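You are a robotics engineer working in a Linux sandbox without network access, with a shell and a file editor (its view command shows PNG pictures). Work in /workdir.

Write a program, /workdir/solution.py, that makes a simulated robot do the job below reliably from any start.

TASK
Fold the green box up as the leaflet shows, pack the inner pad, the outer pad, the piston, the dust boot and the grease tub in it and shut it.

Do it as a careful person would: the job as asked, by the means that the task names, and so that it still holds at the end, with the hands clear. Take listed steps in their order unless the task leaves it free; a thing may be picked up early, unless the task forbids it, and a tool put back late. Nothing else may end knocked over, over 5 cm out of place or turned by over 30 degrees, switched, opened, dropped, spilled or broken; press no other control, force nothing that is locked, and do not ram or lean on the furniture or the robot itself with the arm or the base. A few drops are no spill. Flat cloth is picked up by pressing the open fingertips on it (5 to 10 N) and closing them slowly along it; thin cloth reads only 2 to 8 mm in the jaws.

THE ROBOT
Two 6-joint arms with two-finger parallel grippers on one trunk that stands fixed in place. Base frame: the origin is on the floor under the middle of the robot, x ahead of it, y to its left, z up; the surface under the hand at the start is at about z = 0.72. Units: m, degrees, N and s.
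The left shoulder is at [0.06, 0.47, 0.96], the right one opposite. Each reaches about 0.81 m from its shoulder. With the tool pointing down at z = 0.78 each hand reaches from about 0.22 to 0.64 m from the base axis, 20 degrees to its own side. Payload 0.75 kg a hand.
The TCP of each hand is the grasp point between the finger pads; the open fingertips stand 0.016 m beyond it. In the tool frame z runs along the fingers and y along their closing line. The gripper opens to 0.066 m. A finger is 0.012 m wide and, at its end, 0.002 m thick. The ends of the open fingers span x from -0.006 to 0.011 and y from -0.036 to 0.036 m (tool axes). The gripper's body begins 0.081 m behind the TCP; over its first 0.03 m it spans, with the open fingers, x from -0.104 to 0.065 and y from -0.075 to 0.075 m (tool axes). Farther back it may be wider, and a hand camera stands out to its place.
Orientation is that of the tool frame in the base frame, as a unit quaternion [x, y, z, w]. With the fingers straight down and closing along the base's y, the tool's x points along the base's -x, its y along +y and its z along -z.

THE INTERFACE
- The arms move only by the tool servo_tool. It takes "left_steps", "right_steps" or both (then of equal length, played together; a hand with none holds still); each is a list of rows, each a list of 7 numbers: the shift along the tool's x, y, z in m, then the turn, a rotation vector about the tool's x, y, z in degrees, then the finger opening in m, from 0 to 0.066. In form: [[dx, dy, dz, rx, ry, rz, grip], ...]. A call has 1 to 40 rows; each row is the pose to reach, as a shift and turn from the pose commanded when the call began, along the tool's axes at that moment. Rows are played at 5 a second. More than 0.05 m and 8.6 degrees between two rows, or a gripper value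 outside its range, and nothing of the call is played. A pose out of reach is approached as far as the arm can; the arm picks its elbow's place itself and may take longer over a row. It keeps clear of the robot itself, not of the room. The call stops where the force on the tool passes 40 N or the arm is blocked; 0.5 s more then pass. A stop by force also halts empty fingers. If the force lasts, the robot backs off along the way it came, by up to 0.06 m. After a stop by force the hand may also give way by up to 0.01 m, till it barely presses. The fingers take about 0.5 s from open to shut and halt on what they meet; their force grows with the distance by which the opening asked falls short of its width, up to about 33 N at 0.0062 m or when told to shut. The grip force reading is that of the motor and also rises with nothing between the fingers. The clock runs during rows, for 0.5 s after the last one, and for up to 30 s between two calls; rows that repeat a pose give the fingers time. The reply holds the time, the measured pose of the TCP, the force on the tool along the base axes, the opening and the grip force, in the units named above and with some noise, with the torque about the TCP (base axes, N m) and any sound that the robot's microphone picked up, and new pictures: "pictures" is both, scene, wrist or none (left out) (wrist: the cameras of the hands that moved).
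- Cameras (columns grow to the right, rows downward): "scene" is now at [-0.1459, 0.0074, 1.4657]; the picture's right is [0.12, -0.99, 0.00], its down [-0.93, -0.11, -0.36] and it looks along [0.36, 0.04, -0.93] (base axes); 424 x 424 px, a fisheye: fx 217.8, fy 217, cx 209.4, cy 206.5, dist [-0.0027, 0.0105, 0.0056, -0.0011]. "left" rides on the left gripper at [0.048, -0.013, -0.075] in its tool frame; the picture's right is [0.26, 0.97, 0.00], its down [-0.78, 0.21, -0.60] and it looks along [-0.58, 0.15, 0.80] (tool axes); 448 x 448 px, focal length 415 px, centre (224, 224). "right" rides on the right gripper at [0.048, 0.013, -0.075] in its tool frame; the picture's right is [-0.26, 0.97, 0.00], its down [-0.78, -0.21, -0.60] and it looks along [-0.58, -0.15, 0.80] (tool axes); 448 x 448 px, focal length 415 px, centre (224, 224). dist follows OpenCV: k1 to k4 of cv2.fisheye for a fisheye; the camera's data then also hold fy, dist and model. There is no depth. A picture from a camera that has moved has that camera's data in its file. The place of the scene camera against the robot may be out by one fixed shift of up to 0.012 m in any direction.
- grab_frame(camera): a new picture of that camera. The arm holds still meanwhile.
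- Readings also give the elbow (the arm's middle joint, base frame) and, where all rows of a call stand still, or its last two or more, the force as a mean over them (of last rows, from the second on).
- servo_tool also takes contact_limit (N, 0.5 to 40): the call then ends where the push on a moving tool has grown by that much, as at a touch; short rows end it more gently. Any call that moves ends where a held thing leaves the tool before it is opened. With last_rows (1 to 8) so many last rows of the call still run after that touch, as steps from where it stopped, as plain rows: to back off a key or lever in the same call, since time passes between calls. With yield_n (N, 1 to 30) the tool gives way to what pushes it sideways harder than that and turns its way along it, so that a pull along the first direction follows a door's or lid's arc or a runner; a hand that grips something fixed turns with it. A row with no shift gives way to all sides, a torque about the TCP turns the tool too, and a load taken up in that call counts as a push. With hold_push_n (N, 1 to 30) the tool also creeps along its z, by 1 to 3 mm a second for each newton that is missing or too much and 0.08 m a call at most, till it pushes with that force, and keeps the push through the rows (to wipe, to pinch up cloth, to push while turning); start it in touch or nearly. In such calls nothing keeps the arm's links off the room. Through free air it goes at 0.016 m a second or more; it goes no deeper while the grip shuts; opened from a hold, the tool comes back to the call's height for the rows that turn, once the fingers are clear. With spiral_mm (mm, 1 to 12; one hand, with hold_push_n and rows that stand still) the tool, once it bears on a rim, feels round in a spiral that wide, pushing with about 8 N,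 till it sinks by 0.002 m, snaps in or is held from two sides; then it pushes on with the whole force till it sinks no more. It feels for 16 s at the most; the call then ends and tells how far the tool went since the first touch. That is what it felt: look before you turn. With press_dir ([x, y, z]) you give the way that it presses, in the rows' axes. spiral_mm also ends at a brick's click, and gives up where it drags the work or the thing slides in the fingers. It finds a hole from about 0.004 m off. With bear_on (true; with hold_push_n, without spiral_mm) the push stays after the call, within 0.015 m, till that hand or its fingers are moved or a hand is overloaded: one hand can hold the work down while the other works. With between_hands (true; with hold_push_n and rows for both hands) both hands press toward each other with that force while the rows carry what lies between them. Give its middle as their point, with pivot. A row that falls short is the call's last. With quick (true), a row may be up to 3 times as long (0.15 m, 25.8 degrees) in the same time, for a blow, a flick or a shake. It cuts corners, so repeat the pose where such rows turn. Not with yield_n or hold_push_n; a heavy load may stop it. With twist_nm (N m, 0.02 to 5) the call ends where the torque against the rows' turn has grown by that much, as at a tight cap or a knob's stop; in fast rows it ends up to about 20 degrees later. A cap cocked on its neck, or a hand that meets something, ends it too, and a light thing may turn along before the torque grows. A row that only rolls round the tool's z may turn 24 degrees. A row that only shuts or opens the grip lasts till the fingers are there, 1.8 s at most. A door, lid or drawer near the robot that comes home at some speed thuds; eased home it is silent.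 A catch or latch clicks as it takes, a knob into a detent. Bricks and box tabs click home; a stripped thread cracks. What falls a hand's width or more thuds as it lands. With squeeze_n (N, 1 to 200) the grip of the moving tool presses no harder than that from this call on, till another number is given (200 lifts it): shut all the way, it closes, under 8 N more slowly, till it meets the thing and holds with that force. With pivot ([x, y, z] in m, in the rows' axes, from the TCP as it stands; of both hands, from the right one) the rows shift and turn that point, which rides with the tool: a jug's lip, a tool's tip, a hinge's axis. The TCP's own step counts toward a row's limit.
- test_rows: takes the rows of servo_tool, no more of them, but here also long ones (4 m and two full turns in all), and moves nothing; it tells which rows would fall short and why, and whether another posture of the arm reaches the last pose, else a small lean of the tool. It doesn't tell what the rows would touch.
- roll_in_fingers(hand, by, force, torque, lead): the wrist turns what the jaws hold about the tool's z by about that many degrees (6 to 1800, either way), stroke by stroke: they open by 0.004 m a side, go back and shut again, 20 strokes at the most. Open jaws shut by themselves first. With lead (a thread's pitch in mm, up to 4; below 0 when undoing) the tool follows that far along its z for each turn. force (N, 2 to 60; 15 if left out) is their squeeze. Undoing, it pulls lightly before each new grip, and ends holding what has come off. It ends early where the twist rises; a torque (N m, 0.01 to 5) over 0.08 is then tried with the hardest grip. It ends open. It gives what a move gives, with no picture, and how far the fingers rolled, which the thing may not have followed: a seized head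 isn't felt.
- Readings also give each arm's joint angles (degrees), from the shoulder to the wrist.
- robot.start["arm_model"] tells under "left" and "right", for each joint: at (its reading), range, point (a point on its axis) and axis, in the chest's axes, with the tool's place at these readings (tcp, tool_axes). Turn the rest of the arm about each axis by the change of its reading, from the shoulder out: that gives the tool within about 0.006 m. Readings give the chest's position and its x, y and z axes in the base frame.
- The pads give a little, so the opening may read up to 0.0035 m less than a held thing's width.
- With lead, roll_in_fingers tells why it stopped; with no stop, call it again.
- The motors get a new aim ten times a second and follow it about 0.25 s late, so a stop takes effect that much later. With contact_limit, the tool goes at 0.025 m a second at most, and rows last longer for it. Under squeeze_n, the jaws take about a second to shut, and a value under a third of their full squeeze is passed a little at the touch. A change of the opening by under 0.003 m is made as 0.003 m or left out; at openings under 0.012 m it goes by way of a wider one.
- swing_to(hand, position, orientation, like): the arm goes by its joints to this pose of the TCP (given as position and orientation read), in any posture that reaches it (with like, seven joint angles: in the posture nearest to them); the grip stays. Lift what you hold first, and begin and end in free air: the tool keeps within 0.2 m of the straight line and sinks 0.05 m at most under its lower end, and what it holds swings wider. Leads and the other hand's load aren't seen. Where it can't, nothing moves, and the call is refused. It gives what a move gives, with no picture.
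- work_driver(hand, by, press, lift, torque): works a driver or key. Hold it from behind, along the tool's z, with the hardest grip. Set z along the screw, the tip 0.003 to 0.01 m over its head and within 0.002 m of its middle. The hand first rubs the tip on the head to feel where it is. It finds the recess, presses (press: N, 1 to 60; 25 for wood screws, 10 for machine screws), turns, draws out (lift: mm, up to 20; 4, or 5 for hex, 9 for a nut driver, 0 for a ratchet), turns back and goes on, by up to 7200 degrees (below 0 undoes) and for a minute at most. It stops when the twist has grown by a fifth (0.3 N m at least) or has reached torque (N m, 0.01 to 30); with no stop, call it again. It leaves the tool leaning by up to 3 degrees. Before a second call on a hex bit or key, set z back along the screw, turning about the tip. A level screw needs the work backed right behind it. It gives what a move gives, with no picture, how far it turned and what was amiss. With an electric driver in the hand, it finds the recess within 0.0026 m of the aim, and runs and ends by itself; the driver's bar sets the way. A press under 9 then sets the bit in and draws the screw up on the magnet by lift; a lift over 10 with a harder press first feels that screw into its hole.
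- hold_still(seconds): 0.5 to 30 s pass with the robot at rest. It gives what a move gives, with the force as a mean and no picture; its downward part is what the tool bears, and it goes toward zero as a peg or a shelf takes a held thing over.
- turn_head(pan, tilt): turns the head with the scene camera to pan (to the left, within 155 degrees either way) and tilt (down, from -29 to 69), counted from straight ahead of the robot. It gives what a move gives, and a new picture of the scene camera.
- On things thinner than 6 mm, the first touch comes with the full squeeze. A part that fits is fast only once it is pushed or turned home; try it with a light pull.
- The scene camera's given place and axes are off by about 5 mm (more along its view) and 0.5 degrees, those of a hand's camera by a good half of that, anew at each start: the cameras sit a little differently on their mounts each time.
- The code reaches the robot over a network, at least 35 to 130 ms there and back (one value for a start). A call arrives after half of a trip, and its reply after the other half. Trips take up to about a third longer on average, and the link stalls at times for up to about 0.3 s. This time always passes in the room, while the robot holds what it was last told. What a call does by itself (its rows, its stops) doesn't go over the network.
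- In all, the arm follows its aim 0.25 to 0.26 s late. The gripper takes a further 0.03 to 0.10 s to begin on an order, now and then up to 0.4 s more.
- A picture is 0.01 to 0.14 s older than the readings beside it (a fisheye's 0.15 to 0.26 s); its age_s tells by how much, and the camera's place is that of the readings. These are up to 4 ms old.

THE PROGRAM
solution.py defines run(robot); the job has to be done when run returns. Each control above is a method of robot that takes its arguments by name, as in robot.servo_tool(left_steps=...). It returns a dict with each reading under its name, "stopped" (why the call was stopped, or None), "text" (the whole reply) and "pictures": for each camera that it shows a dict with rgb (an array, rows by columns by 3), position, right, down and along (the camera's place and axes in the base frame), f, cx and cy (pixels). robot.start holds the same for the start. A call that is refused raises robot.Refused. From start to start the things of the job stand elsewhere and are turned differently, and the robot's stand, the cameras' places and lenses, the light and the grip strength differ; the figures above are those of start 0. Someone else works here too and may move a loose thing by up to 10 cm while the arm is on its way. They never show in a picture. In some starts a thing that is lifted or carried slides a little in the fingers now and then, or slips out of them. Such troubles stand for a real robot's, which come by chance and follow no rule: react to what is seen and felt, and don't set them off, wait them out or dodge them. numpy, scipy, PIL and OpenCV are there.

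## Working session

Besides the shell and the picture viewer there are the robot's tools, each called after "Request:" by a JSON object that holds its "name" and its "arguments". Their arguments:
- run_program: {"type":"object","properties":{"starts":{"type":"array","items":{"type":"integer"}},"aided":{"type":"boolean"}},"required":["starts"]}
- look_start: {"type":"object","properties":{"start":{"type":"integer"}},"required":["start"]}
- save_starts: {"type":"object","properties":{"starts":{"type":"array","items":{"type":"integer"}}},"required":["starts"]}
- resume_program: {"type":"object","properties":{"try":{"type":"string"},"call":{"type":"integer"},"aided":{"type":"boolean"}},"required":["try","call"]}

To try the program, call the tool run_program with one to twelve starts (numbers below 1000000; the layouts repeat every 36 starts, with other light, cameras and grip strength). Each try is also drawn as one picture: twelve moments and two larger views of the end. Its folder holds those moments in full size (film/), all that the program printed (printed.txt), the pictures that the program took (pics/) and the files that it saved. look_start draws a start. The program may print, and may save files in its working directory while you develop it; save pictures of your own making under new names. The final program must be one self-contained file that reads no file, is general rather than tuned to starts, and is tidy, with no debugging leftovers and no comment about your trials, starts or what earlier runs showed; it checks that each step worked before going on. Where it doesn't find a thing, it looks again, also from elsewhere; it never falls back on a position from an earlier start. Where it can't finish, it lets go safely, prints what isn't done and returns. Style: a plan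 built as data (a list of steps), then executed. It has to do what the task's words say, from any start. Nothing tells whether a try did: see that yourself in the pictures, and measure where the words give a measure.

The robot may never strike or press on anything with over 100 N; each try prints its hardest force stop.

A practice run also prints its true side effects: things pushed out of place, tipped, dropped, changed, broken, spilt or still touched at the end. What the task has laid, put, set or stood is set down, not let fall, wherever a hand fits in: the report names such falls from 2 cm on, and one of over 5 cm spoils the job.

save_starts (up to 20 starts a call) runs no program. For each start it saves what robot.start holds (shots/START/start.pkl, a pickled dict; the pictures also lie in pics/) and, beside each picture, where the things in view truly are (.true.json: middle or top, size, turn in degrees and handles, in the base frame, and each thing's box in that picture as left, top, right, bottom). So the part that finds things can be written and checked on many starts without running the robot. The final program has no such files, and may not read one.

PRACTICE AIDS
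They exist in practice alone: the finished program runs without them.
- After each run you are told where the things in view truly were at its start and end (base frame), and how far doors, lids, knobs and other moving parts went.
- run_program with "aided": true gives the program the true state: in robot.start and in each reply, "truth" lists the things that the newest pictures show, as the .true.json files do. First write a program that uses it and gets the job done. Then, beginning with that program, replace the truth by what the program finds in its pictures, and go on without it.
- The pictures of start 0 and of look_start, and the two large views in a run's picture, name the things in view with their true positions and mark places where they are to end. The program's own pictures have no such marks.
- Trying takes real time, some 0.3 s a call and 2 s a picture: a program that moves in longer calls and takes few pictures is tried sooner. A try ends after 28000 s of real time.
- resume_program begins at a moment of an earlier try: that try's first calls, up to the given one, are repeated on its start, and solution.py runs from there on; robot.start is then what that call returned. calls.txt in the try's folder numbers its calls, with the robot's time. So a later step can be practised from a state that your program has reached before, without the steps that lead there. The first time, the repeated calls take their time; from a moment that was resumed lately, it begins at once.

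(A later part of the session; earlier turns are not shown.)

Request:
{"name": "run_program", "arguments": {"starts": [1041,1010,1027,1017,1035,1039,1008,1020,1024,1033], "aided": false}}

```text
start 1041: the program ran to its end; ended at 1702 s after 785 calls; force stops 2, the hardest at 40 N; side effects: none; picture: runs/078_start1041/film.png
truly, at the start (base frame, m): green box middle [0.458, 0.231, 0.721], turned 27.0 degrees; inner pad middle [0.28, -0.059, 0.728], turned -56.0 degrees; green box inside top [0.458, 0.232, 0.723], turned 27.0 degrees; outer pad middle [0.619, -0.12, 0.728], turned 5.0 degrees; piston middle [0.312, -0.144, 0.733], turned 172.0 degrees; dust boot middle [0.488, -0.061, 0.728], turned 131.0 degrees; grease tub middle [0.412, -0.029, 0.732], turned -52.0 degrees; green box left side middle [0.346, 0.174, 0.721], turned to 0.0 degrees (shut 90.0, open 0.0); green box left front ear middle [0.393, 0.083, 0.721], turned to -0.0 degrees (shut 90.0, open 0.0); green box left back ear middle [0.301, 0.263, 0.721], turned to 0.0 degrees (shut 90.0, open 0.0); green box front wall middle [0.504, 0.141, 0.721], turned to -0.0 degrees (shut 90.0, open 0.0); green box wall top middle [0.516, 0.117, 0.721], turned to -0.0 degrees (shut 90.0, open 0.0); green box back wall middle [0.413, 0.321, 0.721], turned to -0.0 degrees (shut 90.0, open 0.0); green box inner wall middle [0.529, 0.093, 0.721], turned to -0.0 degrees (shut 90.0, open 0.0); green box left lid wing middle [0.265, 0.356, 0.721], turned to 0.0 degrees (shut 90.0, open 0.0); coolant outlet middle [0.283, -0.273, 0.749], turned -90.0 degrees
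truly, at the end (base frame, m): green box middle [0.34, -0.023, 0.721], turned -1.0 degrees; inner pad middle [0.302, -0.04, 0.731], turned -1.0 degrees; green box inside top [0.34, -0.022, 0.723], turned -1.0 degrees; outer pad middle [0.311, 0.018, 0.731], turned 0.0 degrees; piston middle [0.413, -0.015, 0.736], turned -39.0 degrees; dust boot middle [0.382, -0.051, 0.731], turned -29.0 degrees; grease tub middle [0.383, 0.017, 0.735], turned 158.0 degrees; new thermostat middle [0.368, -0.443, 0.745], turned -90.0 degrees; scrap tray middle [0.378, -0.593, 0.735], turned -90.0 degrees; rusty thermostat middle [0.498, -0.443, 0.745], turned -90.0 degrees; coolant outlet middle [0.283, -0.273, 0.749], turned -90.0 degrees
truly, parts that move: green box left side turns from 90 (shut) to 0 (open) degrees: 0 at the start, 0 to 156.9 on the way, 91.2 at the end; green box left front ear turns from 90 (shut) to 0 (open) degrees: -0 at the start, -65.9 to 172 on the way, 89.6 at the end; green box left back ear turns from 90 (shut) to 0 (open) degrees: 0 at the start, -65.9 to 172 on the way, 89.5 at the end; green box front wall turns from 90 (shut) to 0 (open) degrees: -0 at the start, -0 to 90.5 on the way, 89.5 at the end; green box wall top turns from 90 (shut) to 0 (open) degrees: -0 at the start, -0.1 to 98.2 on the way, 79.6 at the end; green box back wall turns from 90 (shut) to 0 (open) degrees: -0 at the start, -0.1 to 90.6 on the way, 87.3 at the end; green box inner wall turns from 90 (shut) to 0 (open) degrees: -0 at the start, -0.2 to 110.2 on the way, 99.4 at the end; green box left lid wing turns from 90 (shut) to 0 (open) degrees: 0 at the start, 0 to 153.9 on the way, 90.7 at the end
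clear the parts out of the way: the piston is not between the fingers
fold the right side up: the box does not get to its place
The box is folded, packed and shut.

start 1010: the program ran to its end; ended at 1938 s after 907 calls; force stops 1, the hardest at 40 N; side effects: none; picture: runs/078_start1010/film.png
truly, at the start (base frame, m): green box middle [0.308, 0.183, 0.721], turned 51.0 degrees; inner pad middle [0.478, -0.07, 0.728], turned 57.0 degrees; green box inside top [0.306, 0.184, 0.723], turned 51.0 degrees; outer pad middle [0.608, 0.072, 0.728], turned 152.0 degrees; piston middle [0.592, -0.079, 0.733], turned -5.0 degrees; dust boot middle [0.515, -0.148, 0.728], turned -23.0 degrees; grease tub middle [0.533, 0.032, 0.732], turned -35.0 degrees; green box right side middle [0.388, 0.28, 0.721], turned to 0.0 degrees (shut 90.0, open 0.0); green box right front ear middle [0.467, 0.214, 0.721], turned to -0.0 degrees (shut 90.0, open 0.0); green box front wall middle [0.386, 0.119, 0.721], turned to -0.0 degrees (shut 90.0, open 0.0); green box wall top middle [0.407, 0.101, 0.721], turned to -0.0 degrees (shut 90.0, open 0.0); green box right back ear middle [0.31, 0.343, 0.721], turned to 0.0 degrees (shut 90.0, open 0.0); leaflet middle [0.64, 0.36, 0.853], turned -56.0 degrees; green box inner wall middle [0.427, 0.084, 0.721], turned to -0.0 degrees (shut 90.0, open 0.0); green box back wall middle [0.23, 0.247, 0.721], turned to -0.0 degrees (shut 90.0, open 0.0); green box left front ear middle [0.307, 0.021, 0.721], turned to -0.0 degrees (shut 90.0, open 0.0)
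truly, at the end (base frame, m): green box middle [0.343, -0.003, 0.721], turned -1.0 degrees; inner pad middle [0.304, -0.018, 0.731], turned 178.0 degrees; outer pad middle [0.313, 0.04, 0.731], turned -2.0 degrees; piston middle [0.417, -0.001, 0.736], turned -36.0 degrees; grease tub middle [0.383, 0.036, 0.735], turned 99.0 degrees; leaflet middle [0.64, 0.36, 0.853], turned -56.0 degrees
truly, parts that move: green box right side turns from 90 (shut) to 0 (open) degrees: 0 at the start, 0 to 157.9 on the way, 91 at the end; green box right front ear turns from 90 (shut) to 0 (open) degrees: -0 at the start, -68.9 to 170.6 on the way, 89.6 at the end; green box front wall turns from 90 (shut) to 0 (open) degrees: -0 at the start, -0 to 90.7 on the way, 89.5 at the end; green box wall top turns from 90 (shut) to 0 (open) degrees: -0 at the start, -0.2 to 98.3 on the way, 79.5 at the end; green box right back ear turns from 90 (shut) to 0 (open) degrees: 0 at the start, -68.9 to 172 on the way, 89.5 at the end; green box inner wall turns from 90 (shut) to 0 (open) degrees: -0 at the start, -0 to 110.2 on the way, 99.5 at the end; green box back wall turns from 90 (shut) to 0 (open) degrees: -0 at the start, -0.2 to 90.6 on the way, 87.3 at the end; green box left front ear turns from 90 (shut) to 0 (open) degrees: -0 at the start, -58.5 to 172 on the way, 89.6 at the end
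clear the parts out of the way: the inner pad is not between the fingers
fold the right side up: the box does not get to its place
The box is folded, packed and shut.

start 1027: the program ran to its end; ended at 1608 s after 753 calls; force stops 1, the hardest at 40 N; side effects: none; picture: runs/078_start1027/film.png
truly, at the start (base frame, m): green box middle [0.408, 0.171, 0.721], turned 25.0 degrees; inner pad middle [0.248, -0.07, 0.728], turned 7.0 degrees; green box inside top [0.408, 0.172, 0.723], turned 25.0 degrees; outer pad middle [0.548, -0.146, 0.728], turned 152.0 degrees; piston middle [0.329, -0.104, 0.733], turned -171.0 degrees; dust boot middle [0.45, -0.144, 0.728], turned -167.0 degrees; grease tub middle [0.237, -0.15, 0.732], turned 14.0 degrees; green box front wall middle [0.451, 0.079, 0.721], turned to -0.0 degrees (shut 90.0, open 0.0); green box wall top middle [0.462, 0.055, 0.721], turned to -0.0 degrees (shut 90.0, open 0.0); green box left side middle [0.294, 0.118, 0.721], turned to 0.0 degrees (shut 90.0, open 0.0); green box left front ear middle [0.338, 0.025, 0.721], turned to -0.0 degrees (shut 90.0, open 0.0); green box inner wall middle [0.474, 0.03, 0.721], turned to -0.0 degrees (shut 90.0, open 0.0); green box back wall middle [0.366, 0.262, 0.721], turned to -0.0 degrees (shut 90.0, open 0.0); green box right side middle [0.522, 0.224, 0.721], turned to 0.0 degrees (shut 90.0, open 0.0); green box left back ear middle [0.252, 0.209, 0.721], turned to 0.0 degrees (shut 90.0, open 0.0); green box right front ear middle [0.565, 0.131, 0.721], turned to -0.0 degrees (shut 90.0, open 0.0)
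truly, at the end (base frame, m): green box middle [0.353, -0.014, 0.721], turned -1.0 degrees; inner pad middle [0.307, -0.032, 0.731], turned -2.0 degrees; green box inside top [0.353, -0.012, 0.723], turned -1.0 degrees; outer pad middle [0.321, 0.028, 0.731], turned -2.0 degrees; piston middle [0.422, -0.013, 0.736], turned 27.0 degrees; dust boot middle [0.391, -0.053, 0.731], turned -107.0 degrees; grease tub middle [0.391, 0.011, 0.735], turned -169.0 degrees; new thermostat middle [0.318, -0.493, 0.745], turned -90.0 degrees; rusty thermostat middle [0.448, -0.493, 0.745], turned -90.0 degrees; coolant outlet middle [0.233, -0.323, 0.749], turned -90.0 degrees; scrap tray middle [0.328, -0.643, 0.735], turned -90.0 degrees; leaflet middle [0.687, -0.483, 0.853], turned -90.0 degrees
truly, parts that move: green box front wall turns from 90 (shut) to 0 (open) degrees: -0 at the start, -0 to 90.7 on the way, 89.5 at the end; green box wall top turns from 90 (shut) to 0 (open) degrees: -0 at the start, -0.2 to 98.3 on the way, 79.7 at the end; green box left side turns from 90 (shut) to 0 (open) degrees: 0 at the start, 0 to 153.7 on the way, 90 at the end; green box left front ear turns from 90 (shut) to 0 (open) degrees: -0 at the start, -55.3 to 172 on the way, 89.6 at the end; green box inner wall turns from 90 (shut) to 0 (open) degrees: -0 at the start, -0 to 110.5 on the way, 99.3 at the end; green box back wall turns from 90 (shut) to 0 (open) degrees: -0 at the start, -0.1 to 90.7 on the way, 87.3 at the end; green box right side turns from 90 (shut) to 0 (open) degrees: 0 at the start, 0 to 158.9 on the way, 91.2 at the end; green box left back ear turns from 90 (shut) to 0 (open) degrees: 0 at the start, -55.2 to 172 on the way, 90.2 at the end
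The box is folded, packed and shut.

start 1017: the program ran to its end; ended at 1591 s after 741 calls; force stops 0; side effects: none; picture: runs/078_start1017/film.png
truly, at the start (base frame, m): green box middle [0.37, 0.196, 0.721], turned -15.0 degrees; inner pad middle [0.373, -0.104, 0.728], turned 6.0 degrees; green box inside top [0.37, 0.197, 0.723], turned -15.0 degrees; outer pad middle [0.524, -0.178, 0.728], turned -45.0 degrees; piston middle [0.288, -0.119, 0.733], turned -91.0 degrees; dust boot middle [0.56, 0.099, 0.728], turned 62.0 degrees; grease tub middle [0.547, -0.06, 0.732], turned 162.0 degrees; green box front wall middle [0.344, 0.098, 0.721], turned to -0.0 degrees (shut 90.0, open 0.0); green box wall top middle [0.337, 0.072, 0.721], turned to -0.0 degrees (shut 90.0, open 0.0); green box inner wall middle [0.331, 0.046, 0.721], turned to -0.0 degrees (shut 90.0, open 0.0); green box left side middle [0.248, 0.227, 0.721], turned to 0.0 degrees (shut 90.0, open 0.0); coolant outlet middle [0.283, -0.273, 0.749], turned -90.0 degrees; green box right front ear middle [0.465, 0.065, 0.721], turned to -0.0 degrees (shut 90.0, open 0.0); green box right side middle [0.491, 0.164, 0.721], turned to 0.0 degrees (shut 90.0, open 0.0); green box back wall middle [0.395, 0.293, 0.721], turned to -0.0 degrees (shut 90.0, open 0.0); green box left back ear middle [0.274, 0.324, 0.721], turned to 0.0 degrees (shut 90.0, open 0.0)
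truly, at the end (base frame, m): green box middle [0.341, -0.019, 0.721], turned -1.0 degrees; inner pad middle [0.297, -0.033, 0.731], turned -1.0 degrees; outer pad middle [0.308, 0.024, 0.731], turned 180.0 degrees; grease tub middle [0.376, 0.015, 0.735], turned 147.0 degrees; new thermostat middle [0.368, -0.443, 0.745], turned -90.0 degrees; scrap tray middle [0.378, -0.593, 0.735], turned -90.0 degrees; rusty thermostat middle [0.498, -0.443, 0.745], turned -90.0 degrees; coolant outlet middle [0.283, -0.273, 0.749], turned -90.0 degrees
truly, parts that move: green box front wall turns from 90 (shut) to 0 (open) degrees: -0 at the start, -0 to 90.7 on the way, 89.5 at the end; green box wall top turns from 90 (shut) to 0 (open) degrees: -0 at the start, -0.1 to 98.8 on the way, 80.5 at the end; green box inner wall turns from 90 (shut) to 0 (open) degrees: -0 at the start, -0 to 110 on the way, 98.5 at the end; green box left side turns from 90 (shut) to 0 (open) degrees: 0 at the start, 0 to 157 on the way, 91.1 at the end; green box right front ear turns from 90 (shut) to 0 (open) degrees: -0 at the start, -65.7 to 172 on the way, 89.6 at the end; green box right side turns from 90 (shut) to 0 (open) degrees: 0 at the start, 0 to 156.9 on the way, 91.1 at the end; green box back wall turns from 90 (shut) to 0 (open) degrees: -0 at the start, -0.5 to 90.6 on the way, 87.2 at the end; green box left back ear turns from 90 (shut) to 0 (open) degrees: 0 at the start, -66.3 to 172 on the way, 89.5 at the end
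pack the outer pad: the outer pad is not where it was
The box is folded, packed and shut.

start 1035: the program ran to its end; ended at 1358 s after 667 calls; force stops 0; side effects: none; picture: runs/078_start1035/film.png
truly, at the start (base frame, m): green box middle [0.454, 0.221, 0.721], turned 2.0 degrees; inner pad middle [0.359, -0.075, 0.728], turned -154.0 degrees; green box inside top [0.454, 0.223, 0.723], turned 2.0 degrees; outer pad middle [0.575, -0.067, 0.728], turned -42.0 degrees; piston middle [0.315, -0.158, 0.733], turned 93.0 degrees; dust boot middle [0.563, -0.204, 0.728], turned 82.0 degrees; grease tub middle [0.463, -0.042, 0.732], turned -124.0 degrees; coolant outlet middle [0.283, -0.273, 0.749], turned -90.0 degrees; green box left front ear middle [0.332, 0.114, 0.721], turned to -0.0 degrees (shut 90.0, open 0.0); green box left side middle [0.328, 0.216, 0.721], turned to 0.0 degrees (shut 90.0, open 0.0); green box inner wall middle [0.459, 0.066, 0.721], turned to -0.0 degrees (shut 90.0, open 0.0); green box front wall middle [0.457, 0.12, 0.721], turned to -0.0 degrees (shut 90.0, open 0.0); green box wall top middle [0.458, 0.093, 0.721], turned to -0.0 degrees (shut 90.0, open 0.0); new thermostat middle [0.368, -0.443, 0.745], turned -90.0 degrees; green box left back ear middle [0.325, 0.317, 0.721], turned to 0.0 degrees (shut 90.0, open 0.0); rusty thermostat middle [0.498, -0.443, 0.745], turned -90.0 degrees
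truly, at the end (base frame, m): green box middle [0.34, -0.007, 0.721], turned 0.0 degrees; inner pad middle [0.549, -0.443, 0.728], turned 45.0 degrees; green box inside top [0.34, -0.006, 0.723], turned 0.0 degrees; outer pad middle [0.519, -0.544, 0.728], turned -180.0 degrees; piston middle [0.533, -0.291, 0.733], turned 68.0 degrees; dust boot middle [0.563, -0.204, 0.728], turned 82.0 degrees; grease tub middle [0.328, -0.379, 0.732], turned 54.0 degrees; new thermostat middle [0.368, -0.443, 0.745], turned -90.0 degrees; scrap tray middle [0.378, -0.593, 0.735], turned -90.0 degrees; rusty thermostat middle [0.498, -0.443, 0.745], turned -90.0 degrees; green box lid flap middle [0.341, 0.27, 0.739], turned to 60.3 degrees (shut 90.0, open 0.0); coolant outlet middle [0.283, -0.273, 0.749], turned -90.0 degrees; green box left lid wing middle [0.244, 0.192, 0.74], turned to 92.2 degrees (shut 90.0, open 0.0); green box right lid wing middle [0.436, 0.192, 0.74], turned to 94.4 degrees (shut 90.0, open 0.0); green box lid middle [0.341, 0.189, 0.722], turned to -0.0 degrees (shut 90.0, open 0.0)
truly, parts that move: green box left front ear turns from 90 (shut) to 0 (open) degrees: -0 at the start, -67.4 to 172 on the way, 89.6 at the end; green box left side turns from 90 (shut) to 0 (open) degrees: 0 at the start, 0 to 157.3 on the way, 91.4 at the end; green box inner wall turns from 90 (shut) to 0 (open) degrees: -0 at the start, -0.2 to 110.7 on the way, 99.2 at the end; green box front wall turns from 90 (shut) to 0 (open) degrees: -0 at the start, -0 to 90.6 on the way, 89.5 at the end; green box wall top turns from 90 (shut) to 0 (open) degrees: -0 at the start, -0.2 to 98.1 on the way, 79.8 at the end; green box left back ear turns from 90 (shut) to 0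 (open) degrees: 0 at the start, -67.4 to 172 on the way, 91.2 at the end; green box left lid wing turns from 90 (shut) to 0 (open) degrees: 0 at the start, 0 to 154.6 on the way, 92.2 at the end; green box lid flap turns from 90 (shut) to 0 (open) degrees: 0 at the start, 0 to 121.8 on the way, 60.3 at the end
pack the inner pad: the inner pad is not between the fingers
pack the inner pad: no hand can reach the inner pad
pack the inner pad: no hand can reach the inner pad
pack the inner pad: no hand can reach the inner pad
pack the inner pad: no hand can reach the inner pad
pack the inner pad: no hand can reach the inner pad
Not done: pack the inner pad; pack the outer pad; pack the piston; pack the dust boot; pack the grease tub; shut the lid.

start 1039: the program ran to its end; ended at 1929 s after 914 calls; force stops 0; side effects: none; picture: runs/078_start1039/film.png
truly, at the start (base frame, m): green box middle [0.312, 0.169, 0.721], turned 26.0 degrees; inner pad middle [0.517, -0.068, 0.728], turned 132.0 degrees; green box inside top [0.311, 0.171, 0.723], turned 26.0 degrees; outer pad middle [0.61, 0.105, 0.728], turned -16.0 degrees; piston middle [0.448, -0.086, 0.733], turned -106.0 degrees; dust boot middle [0.539, 0.022, 0.728], turned 14.0 degrees; grease tub middle [0.587, -0.034, 0.732], turned 7.0 degrees; green box inner wall middle [0.38, 0.03, 0.721], turned to 0.0 degrees (shut 90.0, open 0.0); green box wall top middle [0.368, 0.054, 0.721], turned to -0.0 degrees (shut 90.0, open 0.0); coolant outlet middle [0.605, -0.205, 0.749], turned -45.0 degrees; green box left front ear middle [0.244, 0.022, 0.721], turned to -0.0 degrees (shut 90.0, open 0.0); green box front wall middle [0.356, 0.079, 0.721], turned to -0.0 degrees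 (shut 90.0, open 0.0); green box back wall middle [0.267, 0.26, 0.721], turned to -0.0 degrees (shut 90.0, open 0.0); green box left side middle [0.199, 0.114, 0.721], turned to 0.0 degrees (shut 90.0, open 0.0); green box right side middle [0.425, 0.225, 0.721], turned to 0.0 degrees (shut 90.0, open 0.0); green box right front ear middle [0.47, 0.133, 0.721], turned to -0.0 degrees (shut 90.0, open 0.0)
truly, at the end (base frame, m): green box middle [0.341, -0.015, 0.721], turned -1.0 degrees; inner pad middle [0.295, -0.024, 0.731], turned -12.0 degrees; outer pad middle [0.305, 0.03, 0.731], turned 179.0 degrees; piston middle [0.407, -0.012, 0.736], turned -137.0 degrees; grease tub middle [0.374, 0.021, 0.735], turned -51.0 degrees; leaflet middle [0.609, 0.416, 0.853], turned -60.0 degrees
truly, parts that move: green box inner wall turns from 90 (shut) to 0 (open) degrees: 0 at the start, 0 to 111.2 on the way, 99.5 at the end; green box wall top turns from 90 (shut) to 0 (open) degrees: -0 at the start, -0.2 to 97.9 on the way, 79.5 at the end; green box left front ear turns from 90 (shut) to 0 (open) degrees: -0 at the start, -63.4 to 169.4 on the way, 89.6 at the end; green box front wall turns from 90 (shut) to 0 (open) degrees: -0 at the start, -0 to 90.5 on the way, 89.5 at the end; green box back wall turns from 90 (shut) to 0 (open) degrees: -0 at the start, -0.4 to 90.6 on the way, 87.3 at the end; green box left side turns from 90 (shut) to 0 (open) degrees: 0 at the start, 0 to 156 on the way, 89.8 at the end; green box right side turns from 90 (shut) to 0 (open) degrees: 0 at the start, 0 to 158.1 on the way, 91.3 at the end; green box right front ear turns from 90 (shut) to 0 (open) degrees: -0 at the start, -69.7 to 172 on the way, 89.6 at the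 end
fold the right side up: the box does not get to its place
fold the right side up: the box does not get to its place
pack the outer pad: the left hand was stopped on its way
The box is folded, packed and shut.

start 1008: the program ran to its end; ended at 1642 s after 810 calls; force stops 0; side effects: none; picture: runs/078_start1008/film.png
truly, at the start (base frame, m): green box middle [0.376, 0.179, 0.721], turned -1.0 degrees; inner pad middle [0.486, -0.064, 0.728], turned 117.0 degrees; green box inside top [0.376, 0.181, 0.723], turned -1.0 degrees; outer pad middle [0.583, -0.132, 0.728], turned 77.0 degrees; piston middle [0.508, -0.175, 0.733], turned 29.0 degrees; dust boot middle [0.361, -0.133, 0.728], turned -50.0 degrees; grease tub middle [0.39, -0.053, 0.732], turned -138.0 degrees; coolant outlet middle [0.283, -0.273, 0.749], turned -90.0 degrees; green box front wall middle [0.375, 0.078, 0.721], turned to -0.0 degrees (shut 90.0, open 0.0); green box wall top middle [0.375, 0.051, 0.721], turned to -0.0 degrees (shut 90.0, open 0.0); green box inner wall middle [0.374, 0.024, 0.721], turned to -0.0 degrees (shut 90.0, open 0.0); green box left front ear middle [0.25, 0.078, 0.721], turned to -0.0 degrees (shut 90.0, open 0.0); green box left side middle [0.251, 0.18, 0.721], turned to 0.0 degrees (shut 90.0, open 0.0); green box back wall middle [0.378, 0.28, 0.721], turned to -0.0 degrees (shut 90.0, open 0.0); green box right front ear middle [0.501, 0.075, 0.721], turned to -0.0 degrees (shut 90.0, open 0.0); green box right side middle [0.502, 0.177, 0.721], turned to 0.0 degrees (shut 90.0, open 0.0)
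truly, at the end (base frame, m): green box middle [0.355, -0.015, 0.721], turned -1.0 degrees; inner pad middle [0.305, -0.033, 0.731], turned 179.0 degrees; outer pad middle [0.319, 0.027, 0.731], turned -180.0 degrees; piston middle [0.416, -0.013, 0.736], turned 179.0 degrees; grease tub middle [0.384, 0.015, 0.735], turned -21.0 degrees; new thermostat middle [0.368, -0.443, 0.745], turned -90.0 degrees; scrap tray middle [0.378, -0.593, 0.735], turned -90.0 degrees; rusty thermostat middle [0.498, -0.443, 0.745], turned -90.0 degrees; coolant outlet middle [0.283, -0.273, 0.749], turned -90.0 degrees
truly, parts that move: green box front wall turns from 90 (shut) to 0 (open) degrees: -0 at the start, -0 to 90.6 on the way, 89.5 at the end; green box wall top turns from 90 (shut) to 0 (open) degrees: -0 at the start, -0.1 to 97.9 on the way, 79.5 at the end; green box inner wall turns from 90 (shut) to 0 (open) degrees: -0 at the start, -1.1 to 110.5 on the way, 99.5 at the end; green box left front ear turns from 90 (shut) to 0 (open) degrees: -0 at the start, -62.1 to 170.6 on the way, 89.6 at the end; green box left side turns from 90 (shut) to 0 (open) degrees: 0 at the start, 0 to 155.7 on the way, 90 at the end; green box back wall turns from 90 (shut) to 0 (open) degrees: -0 at the start, -0.3 to 90.5 on the way, 87.2 at the end; green box right front ear turns from 90 (shut) to 0 (open) degrees: -0 at the start, -70.4 to 167.2 on the way, 89.6 at the end; green box right side turns from 90 (shut) to 0 (open) degrees: 0 at the start, 0 to 158.5 on the way, 90.1 at the end
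pack the piston: the piston has slipped from the fingers
The box is folded, packed and shut.

start 1020: the program ran to its end; ended at 1639 s after 767 calls; force stops 0; side effects: none; picture: runs/078_start1020/film.png
truly, at the start (base frame, m): green box middle [0.435, 0.165, 0.721], turned 20.0 degrees; inner pad middle [0.41, -0.148, 0.728], turned -89.0 degrees; green box inside top [0.435, 0.167, 0.723], turned 20.0 degrees; outer pad middle [0.336, -0.201, 0.728], turned -106.0 degrees; piston middle [0.267, -0.22, 0.733], turned -47.0 degrees; dust boot middle [0.509, -0.085, 0.728], turned -169.0 degrees; grease tub middle [0.575, -0.176, 0.732], turned 50.0 degrees; green box left side middle [0.317, 0.122, 0.721], turned to 0.0 degrees (shut 90.0, open 0.0); green box left back ear middle [0.283, 0.217, 0.721], turned to 0.0 degrees (shut 90.0, open 0.0); green box left front ear middle [0.352, 0.026, 0.721], turned to -0.0 degrees (shut 90.0, open 0.0); coolant outlet middle [0.283, -0.323, 0.749], turned -90.0 degrees; green box back wall middle [0.401, 0.26, 0.721], turned to -0.0 degrees (shut 90.0, open 0.0); green box front wall middle [0.47, 0.071, 0.721], turned to -0.0 degrees (shut 90.0, open 0.0); green box wall top middle [0.479, 0.045, 0.721], turned to -0.0 degrees (shut 90.0, open 0.0); rusty thermostat middle [0.498, -0.493, 0.745], turned -90.0 degrees; new thermostat middle [0.368, -0.493, 0.745], turned -90.0 degrees
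truly, at the end (base frame, m): green box middle [0.342, -0.03, 0.721], turned -1.0 degrees; inner pad middle [0.301, -0.045, 0.731], turned 178.0 degrees; outer pad middle [0.316, 0.013, 0.731], turned -2.0 degrees; piston middle [0.414, -0.024, 0.736], turned 177.0 degrees; grease tub middle [0.382, 0.007, 0.735], turned -83.0 degrees; new thermostat middle [0.368, -0.493, 0.745], turned -90.0 degrees; rusty thermostat middle [0.498, -0.493, 0.745], turned -90.0 degrees; coolant outlet middle [0.283, -0.323, 0.749], turned -90.0 degrees; scrap tray middle [0.378, -0.643, 0.735], turned -90.0 degrees
truly, parts that move: green box left side turns from 90 (shut) to 0 (open) degrees: 0 at the start, 0 to 157.3 on the way, 89.8 at the end; green box left back ear turns from 90 (shut) to 0 (open) degrees: 0 at the start, -67.1 to 172 on the way, 89.4 at the end; green box left front ear turns from 90 (shut) to 0 (open) degrees: -0 at the start, -67.1 to 171.3 on the way, 89.6 at the end; green box back wall turns from 90 (shut) to 0 (open) degrees: -0 at the start, -0.1 to 90.7 on the way, 87.4 at the end; green box front wall turns from 90 (shut) to 0 (open) degrees: -0 at the start, -0 to 90.6 on the way, 89.5 at the end; green box wall top turns from 90 (shut) to 0 (open) degrees: -0 at the start, -0.1 to 98 on the way, 79.9 at the end; green box lid flap turns from 90 (shut) to 0 (open) degrees: 0 at the start, 0 to 124.9 on the way, 87.9 at the end; green box lid turns from 90 (shut) to 0 (open) degrees: 0 at the start, -0.4 to 91.6 on the way, 91.6 at the end
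clear the parts out of the way: the dust boot is not between the fingers
The box is folded, packed and shut.

start 1024: the program ran to its end; ended at 1670 s after 777 calls; force stops 0; side effects: none; picture: runs/078_start1024/film.png
truly, at the start (base frame, m): green box middle [0.396, 0.156, 0.721], turned 23.0 degrees; inner pad middle [0.329, -0.075, 0.728], turned -90.0 degrees; green box inside top [0.395, 0.158, 0.723], turned 23.0 degrees; outer pad middle [0.554, -0.136, 0.728], turned -56.0 degrees; piston middle [0.266, -0.084, 0.733], turned -75.0 degrees; dust boot middle [0.461, -0.078, 0.728], turned -53.0 degrees; grease tub middle [0.565, -0.031, 0.732], turned -68.0 degrees; green box back wall middle [0.357, 0.249, 0.721], turned to -0.0 degrees (shut 90.0, open 0.0); green box right back ear middle [0.472, 0.297, 0.721], turned to 0.0 degrees (shut 90.0, open 0.0); coolant outlet middle [0.283, -0.273, 0.749], turned -90.0 degrees; green box right side middle [0.512, 0.205, 0.721], turned to 0.0 degrees (shut 90.0, open 0.0); green box right lid wing middle [0.424, 0.384, 0.721], turned to 0.0 degrees (shut 90.0, open 0.0); green box lid middle [0.319, 0.337, 0.721], turned to 0.0 degrees (shut 90.0, open 0.0); green box front wall middle [0.435, 0.063, 0.721], turned to -0.0 degrees (shut 90.0, open 0.0); green box right front ear middle [0.552, 0.111, 0.721], turned to -0.0 degrees (shut 90.0, open 0.0); green box left back ear middle [0.241, 0.199, 0.721], turned to 0.0 degrees (shut 90.0, open 0.0)
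truly, at the end (base frame, m): green box middle [0.344, -0.023, 0.721], turned -1.0 degrees; inner pad middle [0.305, -0.039, 0.731], turned -179.0 degrees; outer pad middle [0.317, 0.019, 0.731], turned 0.0 degrees; new thermostat middle [0.368, -0.443, 0.745], turned -90.0 degrees; scrap tray middle [0.378, -0.593, 0.735], turned -90.0 degrees; rusty thermostat middle [0.498, -0.443, 0.745], turned -90.0 degrees; coolant outlet middle [0.283, -0.273, 0.749], turned -90.0 degrees
truly, parts that move: green box back wall turns from 90 (shut) to 0 (open) degrees: -0 at the start, -0.1 to 90.6 on the way, 87.3 at the end; green box right back ear turns from 90 (shut) to 0 (open) degrees: 0 at the start, -71.8 to 172 on the way, 89.5 at the end; green box right side turns from 90 (shut) to 0 (open) degrees: 0 at the start, 0 to 158.7 on the way, 91.4 at the end; green box right lid wing turns from 90 (shut) to 0 (open) degrees: 0 at the start, 0 to 154.5 on the way, 90.4 at the end; green box lid turns from 90 (shut) to 0 (open) degrees: 0 at the start, -0.3 to 91.4 on the way, 91.4 at the end; green box front wall turns from 90 (shut) to 0 (open) degrees: -0 at the start, -0 to 90.7 on the way, 89.5 at the end; green box right front ear turns from 90 (shut) to 0 (open) degrees: -0 at the start, -71.8 to 172 on the way, 89.6 at the end; green box left back ear turns from 90 (shut) to 0 (open) degrees: 0 at the start, -66.7 to 172 on the way, 89.5 at the end
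clear the parts out of the way: the outer pad has slipped from the fingers
clear the parts out of the way: the outer pad is not where it was
fold the right side up: the box does not get to its place
The box is folded, packed and shut.

start 1033: the program ran to its end; ended at 1513 s after 713 calls; force stops 0; side effects: none; picture: runs/078_start1033/film.png
truly, at the start (base frame, m): green box middle [0.353, 0.178, 0.721], turned -13.0 degrees; inner pad middle [0.546, -0.049, 0.728], turned -11.0 degrees; green box inside top [0.353, 0.18, 0.723], turned -13.0 degrees; outer pad middle [0.4, -0.112, 0.728], turned 25.0 degrees; piston middle [0.319, -0.196, 0.733], turned -29.0 degrees; dust boot middle [0.279, -0.114, 0.728], turned -139.0 degrees; grease tub middle [0.529, -0.159, 0.732], turned 61.0 degrees; green box front wall middle [0.33, 0.08, 0.721], turned to -0.0 degrees (shut 90.0, open 0.0); green box wall top middle [0.324, 0.053, 0.721], turned to -0.0 degrees (shut 90.0, open 0.0); green box inner wall middle [0.318, 0.027, 0.721], turned to -0.0 degrees (shut 90.0, open 0.0); coolant outlet middle [0.283, -0.323, 0.749], turned -90.0 degrees; green box left side middle [0.23, 0.206, 0.721], turned to 0.0 degrees (shut 90.0, open 0.0); green box right front ear middle [0.452, 0.05, 0.721], turned to -0.0 degrees (shut 90.0, open 0.0); green box right side middle [0.475, 0.149, 0.721], turned to 0.0 degrees (shut 90.0, open 0.0); green box back wall middle [0.375, 0.276, 0.721], turned to -0.0 degrees (shut 90.0, open 0.0); green box left back ear middle [0.253, 0.304, 0.721], turned to 0.0 degrees (shut 90.0, open 0.0)
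truly, at the end (base frame, m): green box middle [0.337, -0.024, 0.721], turned -2.0 degrees; inner pad middle [0.293, -0.04, 0.731], turned -2.0 degrees; outer pad middle [0.311, 0.02, 0.731], turned -2.0 degrees; grease tub middle [0.376, 0.011, 0.735], turned 105.0 degrees; new thermostat middle [0.368, -0.493, 0.745], turned -90.0 degrees; rusty thermostat middle [0.498, -0.493, 0.745], turned -90.0 degrees; coolant outlet middle [0.283, -0.323, 0.749], turned -90.0 degrees; scrap tray middle [0.378, -0.643, 0.735], turned -90.0 degrees
truly, parts that move: green box front wall turns from 90 (shut) to 0 (open) degrees: -0 at the start, -0 to 90.6 on the way, 89.5 at the end; green box wall top turns from 90 (shut) to 0 (open) degrees: -0 at the start, -0.1 to 98.7 on the way, 79.4 at the end; green box inner wall turns from 90 (shut) to 0 (open) degrees: -0 at the start, -0 to 110.2 on the way, 99.6 at the end; green box left side turns from 90 (shut) to 0 (open) degrees: 0 at the start, 0 to 157.3 on the way, 91.2 at the end; green box right front ear turns from 90 (shut) to 0 (open) degrees: -0 at the start, -65 to 172 on the way, 89.6 at the end; green box right side turns from 90 (shut) to 0 (open) degrees: 0 at the start, 0 to 156.9 on the way, 91.1 at the end; green box back wall turns from 90 (shut) to 0 (open) degrees: -0 at the start, -0.1 to 90.7 on the way, 87.3 at the end; green box left back ear turns from 90 (shut) to 0 (open) degrees: 0 at the start, -67.1 to 172 on the way, 90.7 at the end
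The box is folded, packed and shut.
```

View /workdir/runs/078_start1035/film.png

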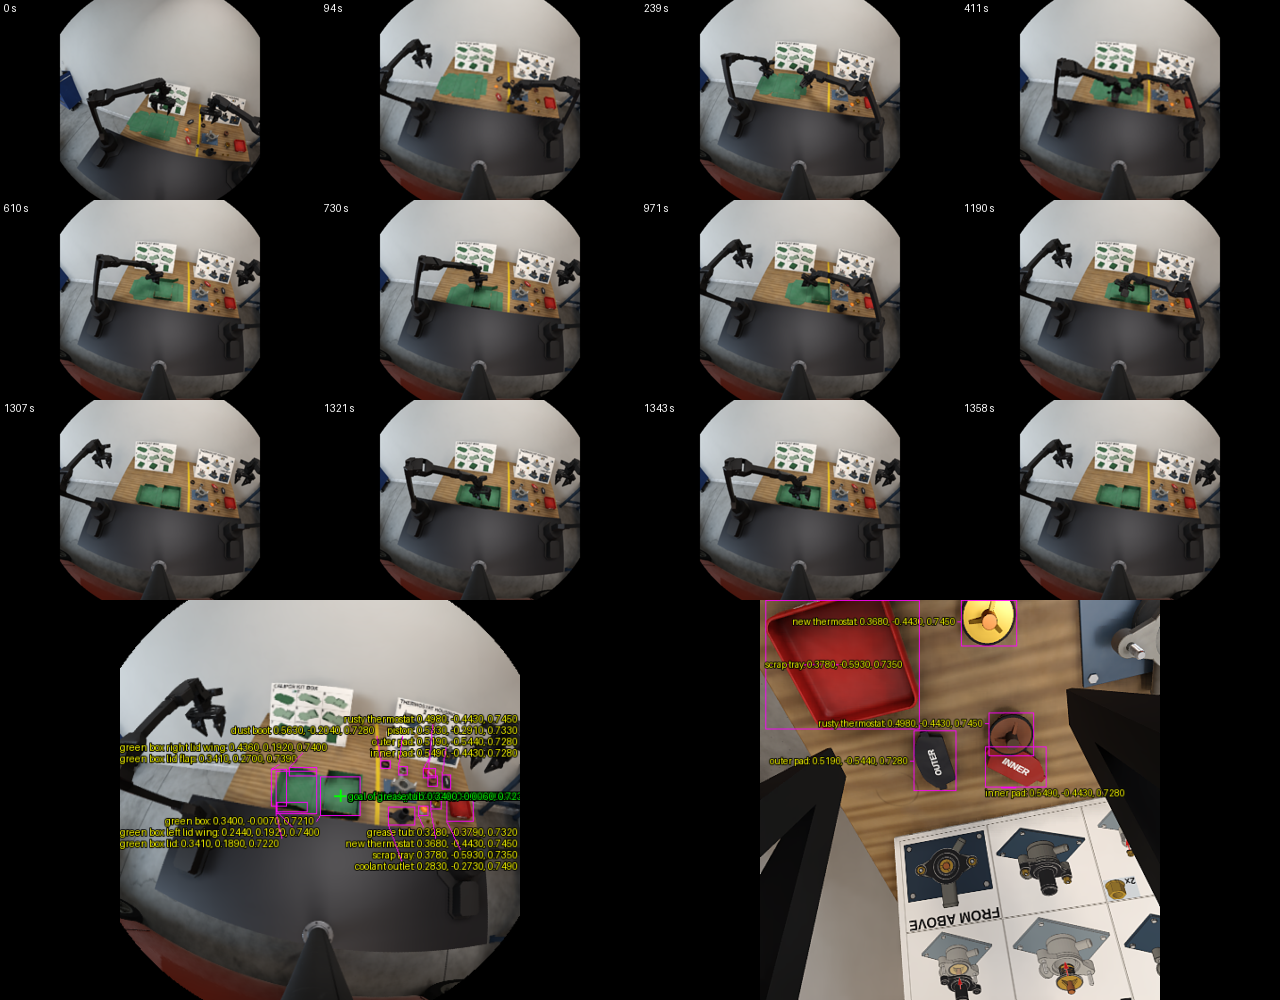

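```bash
cd /workdir && ls runs/078_start1035 runs/078_start1035/film && ls runs/078_start1035/pics | wc -l && cat runs/078_start1035/printed.txt && awk '{print $2}' /tmp/mem.txt | sort -n | tail -1 && wc -l src/*.py
```

```text
runs/078_start1035:
calls.txt
film
film.png
pics
printed.txt
solution.py

runs/078_start1035/film:
00_0s.png
01_94s.png
02_239s.png
03_411s.png
04_610s.png
05_730s.png
06_971s.png
07_1190s.png
08_1307s.png
09_1321s.png
10_1343s.png
11_1358s.png
244
pack the inner pad: the inner pad is not between the fingers
pack the inner pad: no hand can reach the inner pad
pack the inner pad: no hand can reach the inner pad
pack the inner pad: no hand can reach the inner pad
pack the inner pad: no hand can reach the inner pad
pack the inner pad: no hand can reach the inner pad
Not done: pack the inner pad; pack the outer pad; pack the piston; pack the dust boot; pack the grease tub; shut the lid.
2463
    67 src/a_head.py
    50 src/b_kin.py
    49 src/c_model.py
   162 src/d_see.py
   151 src/e_fit.py
   127 src/e_parts.py
   104 src/f_map.py
   311 src/f_rig.py
   178 src/g_room.py
   118 src/h_survey.py
   132 src/i_check.py
   137 src/k_shift.py
   155 src/m_crease.py
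   121 src/n_ears.py
   197 src/o_front.py
   204 src/p_lid.py
   273 src/q_parts.py
    58 src/r_stage.py
    90 src/s_plan.py
    11 src/z_run.py
  2695 total
```

```bash
cd /workdir && cat src/q_parts.py
```

```text
# ---------------------------------------------------------------- moving the parts
# A grasp is the tool's pose in the part's axes. The part is set down level, so it leans there as it did when it was picked up.

def grasps(part):
    """The ways to take a part across its width, each with a cost."""
    for yaw in range(0, 360, 15):
        askew = 0 if part.round else abs(wrap(2 * yaw) / 2)
        for lean in (0, 10, -10, 20, -20, 28, -28, 35, -35, 41, -41) if askew < 20 else ():
            for tilt in (0, 6, -6):
                R = turn(EZ, yaw) @ turn(EX, tilt) @ turn(EY, lean)
                height = max(.003, part.height - .017) + .005 * abs(R[2, 0]) + .02 * abs(R[2, 1])
                middle = vec(0, 0, .65 * part.height) - R[:, 2] * (.65 * part.height - height) / R[2, 2]
                grasp = tool_pose(middle, -R[:, 2], R[:, 1])
                slant = np.degrees(np.arccos(-(grasp @ CAMERA['right'])[2, 2]))
                yield abs(lean) / 15 + abs(tilt) / 4 + askew / 5 + max(0, slant - 42) / 12, grasp


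def pick_stroke(part, pose, grasp):
    """From where the camera sees the part between the open fingers, down round it, and up with it."""
    down, opening = pose @ grasp, min(WIDE, 2 * part.half[1] + .018)
    return [Way(down @ frame(p=(.025, 0, -.055)), WIDE), Way(raised(down, .03), opening), Way(down, opening, step=.008), Way(raised(down, .045), 0., step=.015, width=2 * part.half[1])]


def put_stroke(part, pose, grasp, over):
    down, width = pose @ grasp, 2 * part.half[1]
    return [Way(raised(down, height), 0., step=step, width=width + more) for height, step, more in ((over, .025, 0), (.015, .015, 0), (0, .004, .005))]


def choose_move(room, name, places, over, limit=np.inf):
    """The cheapest move of a part under a limit, as (cost, (hand, grasp, goal, over)), or (limit, None).
    places gives for each hand the poses that the part may get, each with a cost; over is the height from which it is set down."""
    part, start, best = PARTS[name], room.parts[name], (limit, None)
    options, others = sorted(grasps(part), key=lambda option: option[0]), {other: pose for other, pose in room.parts.items() if other != name}
    for hand in HANDS:
        room.park(hand)
    for hand in sorted(HANDS, key=lambda hand: np.linalg.norm(SHOULDER[hand] - start[:3, 3])):
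        picks = [(cost + room.choose(hand, [(0, pick_stroke(part, start, grasp))], (name,), room=.008)[0], grasp) for cost, grasp in options if cost < best[0]]
        arm, tried = room.rig.arm[hand], Counter()
        for cost, grasp in sorted(picks, key=lambda pick: pick[0]):
            slant = int(np.degrees(np.arccos(-grasp[2, 2])) / 9)
            tried[slant] += 1
            if cost < best[0] and tried[slant] <= 6:
                room.load[hand] = part.balls(inv(grasp))
                more, stroke = room.choose(hand, [(extra, put_stroke(part, pose, grasp, over)) for extra, pose in places[hand] if cost + extra < best[0]], (name,), room=.01)
                room.parts = others
                if cost + more < best[0] and room.route(hand, arm.joints(raised(start @ grasp, .045)), arm.joints(stroke[0].pose), 2 * part.half[1]):
                    best = (cost + more, (hand, grasp, stroke[-1].pose @ inv(grasp), over))
                room.load[hand], room.parts = NO_LOAD, others | {name: start}
    if best[1]: print(name, best[1][0], 'cost %.2f' % best[0], 'z', (start @ best[1][1])[:3, 2].round(2), start[:2, 3].round(3), '->', best[1][2][:2, 3].round(3), round(yaw_of(best[1][2])))  # DEV
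    return best


def find_again(room, name):
    """Looks for a part that is not where it was, first round that place and then over the whole bench."""
    place, pose, score = room.parts[name][:2, 3], None, 0.
    for hand, eye, target in [view_over(place, .2, 1.), view_over(place, .05, 1.06), *OVERVIEW, *FURTHER_VIEWS]:
        view = look_at(room, hand, vec(*eye), vec(*target, TABLE)) if score < SURE else None
        if view:
            pose, score = max((pose, score), PARTS[name].find(view, target, .2), key=lambda pair: pair[1])
    if score < LIKELY:
        raise Trouble(f'the {name} is not in sight')
    room.parts[name] = pose


def matches(pose, score, expected):
    """Whether a sighting will do: a clear one, or a fair one just where the part was expected."""
    return score > .5 or score > .3 and np.linalg.norm((pose - expected)[:2, 3]) < .007


def holds(room, hand, part):
    return room.rig.arm[hand].width > (.4 if part.tone == 'dark' and part.round else .8) * 2 * part.half[1]


def pick(room, hand, name, grasp):
    """Looks at a part from close by, and takes it up."""
    rig, part, known = room.rig, PARTS[name], room.parts[name]
    room.travel(hand, pick_stroke(part, known, grasp)[0].pose, WIDE)
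    pose, score = part.find(rig.look(hand), known[:2, 3], .025, known[2, 3])
    print('look', name, round(score, 2), pose is not None and ((pose - known)[:2, 3] * 1000).round(1))  # DEV
    if not matches(pose, score, known) or not part.round and abs(wrap(2 * (yaw_of(pose) - yaw_of(known)))) > 20:
        raise Trouble(f'the {name} is not where it was')
    if part.round or abs(wrap(yaw_of(pose) - yaw_of(known))) > 90:
        pose = pose @ frame(turn(EZ, yaw_of(known) - yaw_of(pose) if part.round else 180))
    room.parts[name] = pose
    _, near, down, up = pick_stroke(part, pose, grasp)
    rig.follow(hand, [near])
    rig.settle(hand)
    if not rig.follow(hand, [down]):
        raise Trouble(f'the fingers do not get round the {name}')
    rig.settle(hand, .0015, 2)
    rig.follow(hand, [Way(down.pose, 0., wait=6)], squeeze_n=part.squeeze)
    sync(rig, room, 'grip', hand)  # DEV
    if not holds(room, hand, part) or rig.arm[hand].width > 2 * part.half[1] + .004:
        rig.follow(hand, [Way(down.pose, down.grip, wait=3), near], squeeze_n=200)
        raise Trouble(f'the {name} is not between the fingers')
    rig.carrying, room.load[hand] = True, part.balls(inv(grasp))
    del room.parts[name]
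    rig.follow(hand, [up])
    sync(rig, room, 'up', hand)  # DEV


def put(room, hand, name, grasp, goal, over):
    """Carries the part that a hand holds to a pose, sets it down and lets go of it."""
    rig, part, arm = room.rig, PARTS[name], room.rig.arm[hand]
    above, near, down = put_stroke(part, goal, grasp, over)

    def still_held():
        if not holds(room, hand, part):
            raise Trouble(f'the {name} has slipped from the fingers')

    still_held()
    room.travel(hand, above.pose)
    rig.settle(hand, .002, 2)
    still_held()
    rig.follow(hand, [near])
    rig.settle(hand, .0015, 2)
    still_held()
    rig.follow(hand, [Way(down.pose, 0., -3 * EZ, down.step, wait=2)])
    sync(rig, room, 'down', hand)  # DEV
    rig.carrying, room.load[hand], room.parts[name] = False, NO_LOAD, goal
    opening = max(arm.width + .006, 2 * part.half[1] + .005)
    rig.follow(hand, [Way(arm.aim, opening, wait=3), Way(raised(arm.aim, .02), opening, step=.008), Way(above.pose, opening)], squeeze_n=200)


def move_part(room, name, move):
    """Moves a part, and sees where it then lies. A part that is not taken, or is lost, is looked for anew."""
    if move is None:
        raise Trouble(f'no hand can move the {name}')
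    rig, part, origin, (hand, grasp, goal, over) = room.rig, PARTS[name], room.parts[name], move
    try:
        pick(room, hand, name, grasp)
        put(room, hand, name, grasp, goal, over)
    except Trouble:
        if rig.carrying and holds(room, hand, part):
            with suppress(Trouble):
                put(room, hand, name, grasp, origin, over)
        if rig.carrying:
            below = frame(origin[:3, :3], (*(rig.arm[hand].pose @ inv(grasp))[:2, 3], TABLE))
            rig.carrying, room.load[hand], room.parts[name] = False, NO_LOAD, below
        back_off(room, hand)
        find_again(room, name)
        raise
    place = goal[:3, 3]
    view = look_at(room, hand, place + .1 * (SHOULDER[hand] - place) * (1, 1, 0) + EZ * .22, place)
    pose, score = part.find(view, place[:2], .025, place[2]) if view else (None, 0)
    print('put', name, round(score, 2), pose is not None and (((pose - goal)[:2, 3] * 1000).round(1), round(wrap(yaw_of(pose) - yaw_of(goal)))))  # DEV
    if matches(pose, score, goal):
        room.parts[name] = pose
    else:
        with suppress(Trouble):
            find_again(room, name)


def move_to_bench(room, name, clear, limit=np.inf):
    """The best move of a part to a free place within easy reach. clear maps how far the bench is from what else must stay free."""
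    part, bench = PARTS[name], room.bench
    others = bench.distances([PARTS[other].solid(pose) for other, pose in room.parts.items() if other != name])
    free = np.min([clear - .014, others - .004, bench.spare], 0)
    spots, start = bench.places[::2, ::2][free[::2, ::2] > .03], room.parts[name][:3, 3]
    yaws = range(0, 360, 30 if part.round else 15)
    spare = np.array([bench.least(free, spots[:, None] + part.rim(frame(turn(EZ, yaw)))) for yaw in yaws])

    def places(hand):
        reach = np.linalg.norm((spots - SHOULDER[hand])[:, :2], axis=1)
        costs = 2 * np.linalg.norm(spots - start, axis=1) + 15 * np.maximum(0, reach - .53) + 50 * np.maximum(0, .028 - spare)
        costs[spare < .016] = np.inf
        return [(costs[j, k], frame(turn(EZ, yaws[j]), spots[k])) for j in range(len(yaws)) for k in np.argsort(costs[j])[:150:5]]

    return choose_move(room, name, {hand: places(hand) for hand in HANDS}, .045, limit)[1]


def remoteness(place):
    return min(np.linalg.norm((place - SHOULDER[hand])[:2]) for hand in HANDS)


def rake_stroke(part, pose, toward, length, lean, side):
    """Both fingertips come down behind a part, and draw it along the bench."""
    across = np.cross(EZ, toward)
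    behind = pose[:3, 3] - toward * ((part.rim(pose)[:, :2] - pose[:2, 3]) @ -toward[:2] + .012).max() + EZ * part.height

    def at(along, height, step=.025):
        return Way(tool_pose(behind + toward * along + EZ * height, turn(across, lean) @ -EZ, side * across), .9 * part.half[0], step=step)

    return [at(.04, .06), at(0, .012), at(0, -.004, .005), at(.012, -.007, .005), at(length, -.007, .012), at(length - .006, 0, .005), at(length, .06)]


def choose_rake(room, name):
    """The best way to draw a part toward a shoulder, as (hand, stroke, the poses that it goes through, the parts that lie in that lane)."""
    part, start, best = PARTS[name], room.parts[name], (np.inf, None)
    free = np.minimum(room.bench.spare, room.bench.distances(room.panels()))
    for hand in HANDS:
        room.park(hand)
    for hand, swerve, length in product(HANDS, range(-45, 46, 15), (.11, .08, .05)):
        way = (SHOULDER[hand] - start[:3, 3]) * (1, 1, 0)
        toward = turn(EZ, swerve) @ unit(way)
        lane = [frame(p=toward * along) @ start for along in np.linspace(.01, length, 8)]
        rim = np.vstack([part.rim(pose) for pose in lane])
        blocking = [other for other, pose in room.parts.items() if other != name and distances(rim, [PARTS[other].solid(pose)]).min() < .014]
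        cost = 40 * max(0, remoteness(lane[-1][:3, 3]) - .57) + 2 * len(blocking) + abs(swerve) / 60
        if cost < best[0] and room.bench.least(free, rim) > .008:
            options = [(cost + lean / 30, rake_stroke(part, start, toward, length, lean, side)) for lean in (26, 34, 41, 47) for side in (1, -1)]
            cost, stroke = room.choose(hand, options, (name, *blocking), room=.008)
            best = min(best, (cost, (hand, stroke, lane, blocking)), key=lambda pair: pair[0])
    if best[1] is None:
        raise Trouble(f'no hand can reach the {name}')
    print('rake', name, best[1][0], 'cost %.2f' % best[0], 'z', best[1][1][0].pose[:3, 2].round(2), start[:2, 3].round(3), '->', best[1][2][-1][:2, 3].round(3), best[1][3])  # DEV
    return best[1]


def draw_nearer(room, name, clear):
    """Rakes in a part that lies too far off to be gripped. Other parts in its lane are moved first."""
    for _ in PARTS:
        hand, stroke, lane, blocking = choose_rake(room, name)
        if not blocking:
            break
        clear = np.minimum(clear, room.bench.distances([PARTS[name].solid(pose) for pose in lane]))
        move_part(room, blocking[0], move_to_bench(room, blocking[0], clear))
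    room.travel(hand, stroke[0].pose, stroke[0].grip)
    room.rig.follow(hand, stroke[1:2])
    room.rig.settle(hand, .002)
    room.rig.follow(hand, stroke[2:])
    back_off(room, hand)
    room.parts[name] = lane[-1]
    find_again(room, name)
    print('raked to', room.parts[name][:2, 3].round(3), round(yaw_of(room.parts[name])))  # DEV


def set_aside(room):
    """Moves the parts that lie in the way of the folding to free places, the nearest first."""
    for _ in range(3 * len(PARTS)):
        names = [name for name, pose in room.parts.items() if room.bench.least(room.work_area, PARTS[name].rim(pose)) < .022]
        if not names:
            return
        name = min(names, key=lambda name: remoteness(room.parts[name][:3, 3]))
        move = move_to_bench(room, name, room.work_area)
        if move is None and remoteness(room.parts[name][:3, 3]) > .59:
            draw_nearer(room, name, room.work_area)
        else:
            move_part(room, name, move)
    raise Trouble('they are still in the way')


def in_tray(room, name):
    x, y, _ = apply(inv(room.box), PARTS[name].balls(room.parts[name])[:, :3]).T
    return np.abs(x).max() < .087 and -.054 < y.min() and y.max() < .064


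def pack(room, name, slot):
    """Sets a part down in the tray, at about a place of its floor. A part that lies awkwardly far is first brought nearer."""
    if in_tray(room, name):
        return
    confirm(room)
    places = dict.fromkeys(HANDS, [
        (np.hypot(dx, dy) * 150, room.box @ frame(turn(EZ, yaw), (slot[0] + dx, slot[1] + dy, CARD)))
        for dx in (0, -.004, .004, -.008, .008) for dy in (0, -.004, .004, -.008, .008) for yaw in range(0, 360, 15 if PARTS[name].round else 180)])
    cost, move = choose_move(room, name, places, .065)
    for _ in range(3):
        if move and (cost < 4.5 or remoteness(room.parts[name][:3, 3]) < .575):
            break
        clear = room.bench.distances(room.panels()) - .02
        nearer = move_to_bench(room, name, clear, cost - 1.2)
        if nearer:
            move_part(room, name, nearer)
        elif move is None:
            draw_nearer(room, name, clear)
        else:
            break
        cost, move = choose_move(room, name, places, .065)
    move_part(room, name, move)
    if not in_tray(room, name):
        raise Trouble(f'the {name} does not lie clear of the walls')
```

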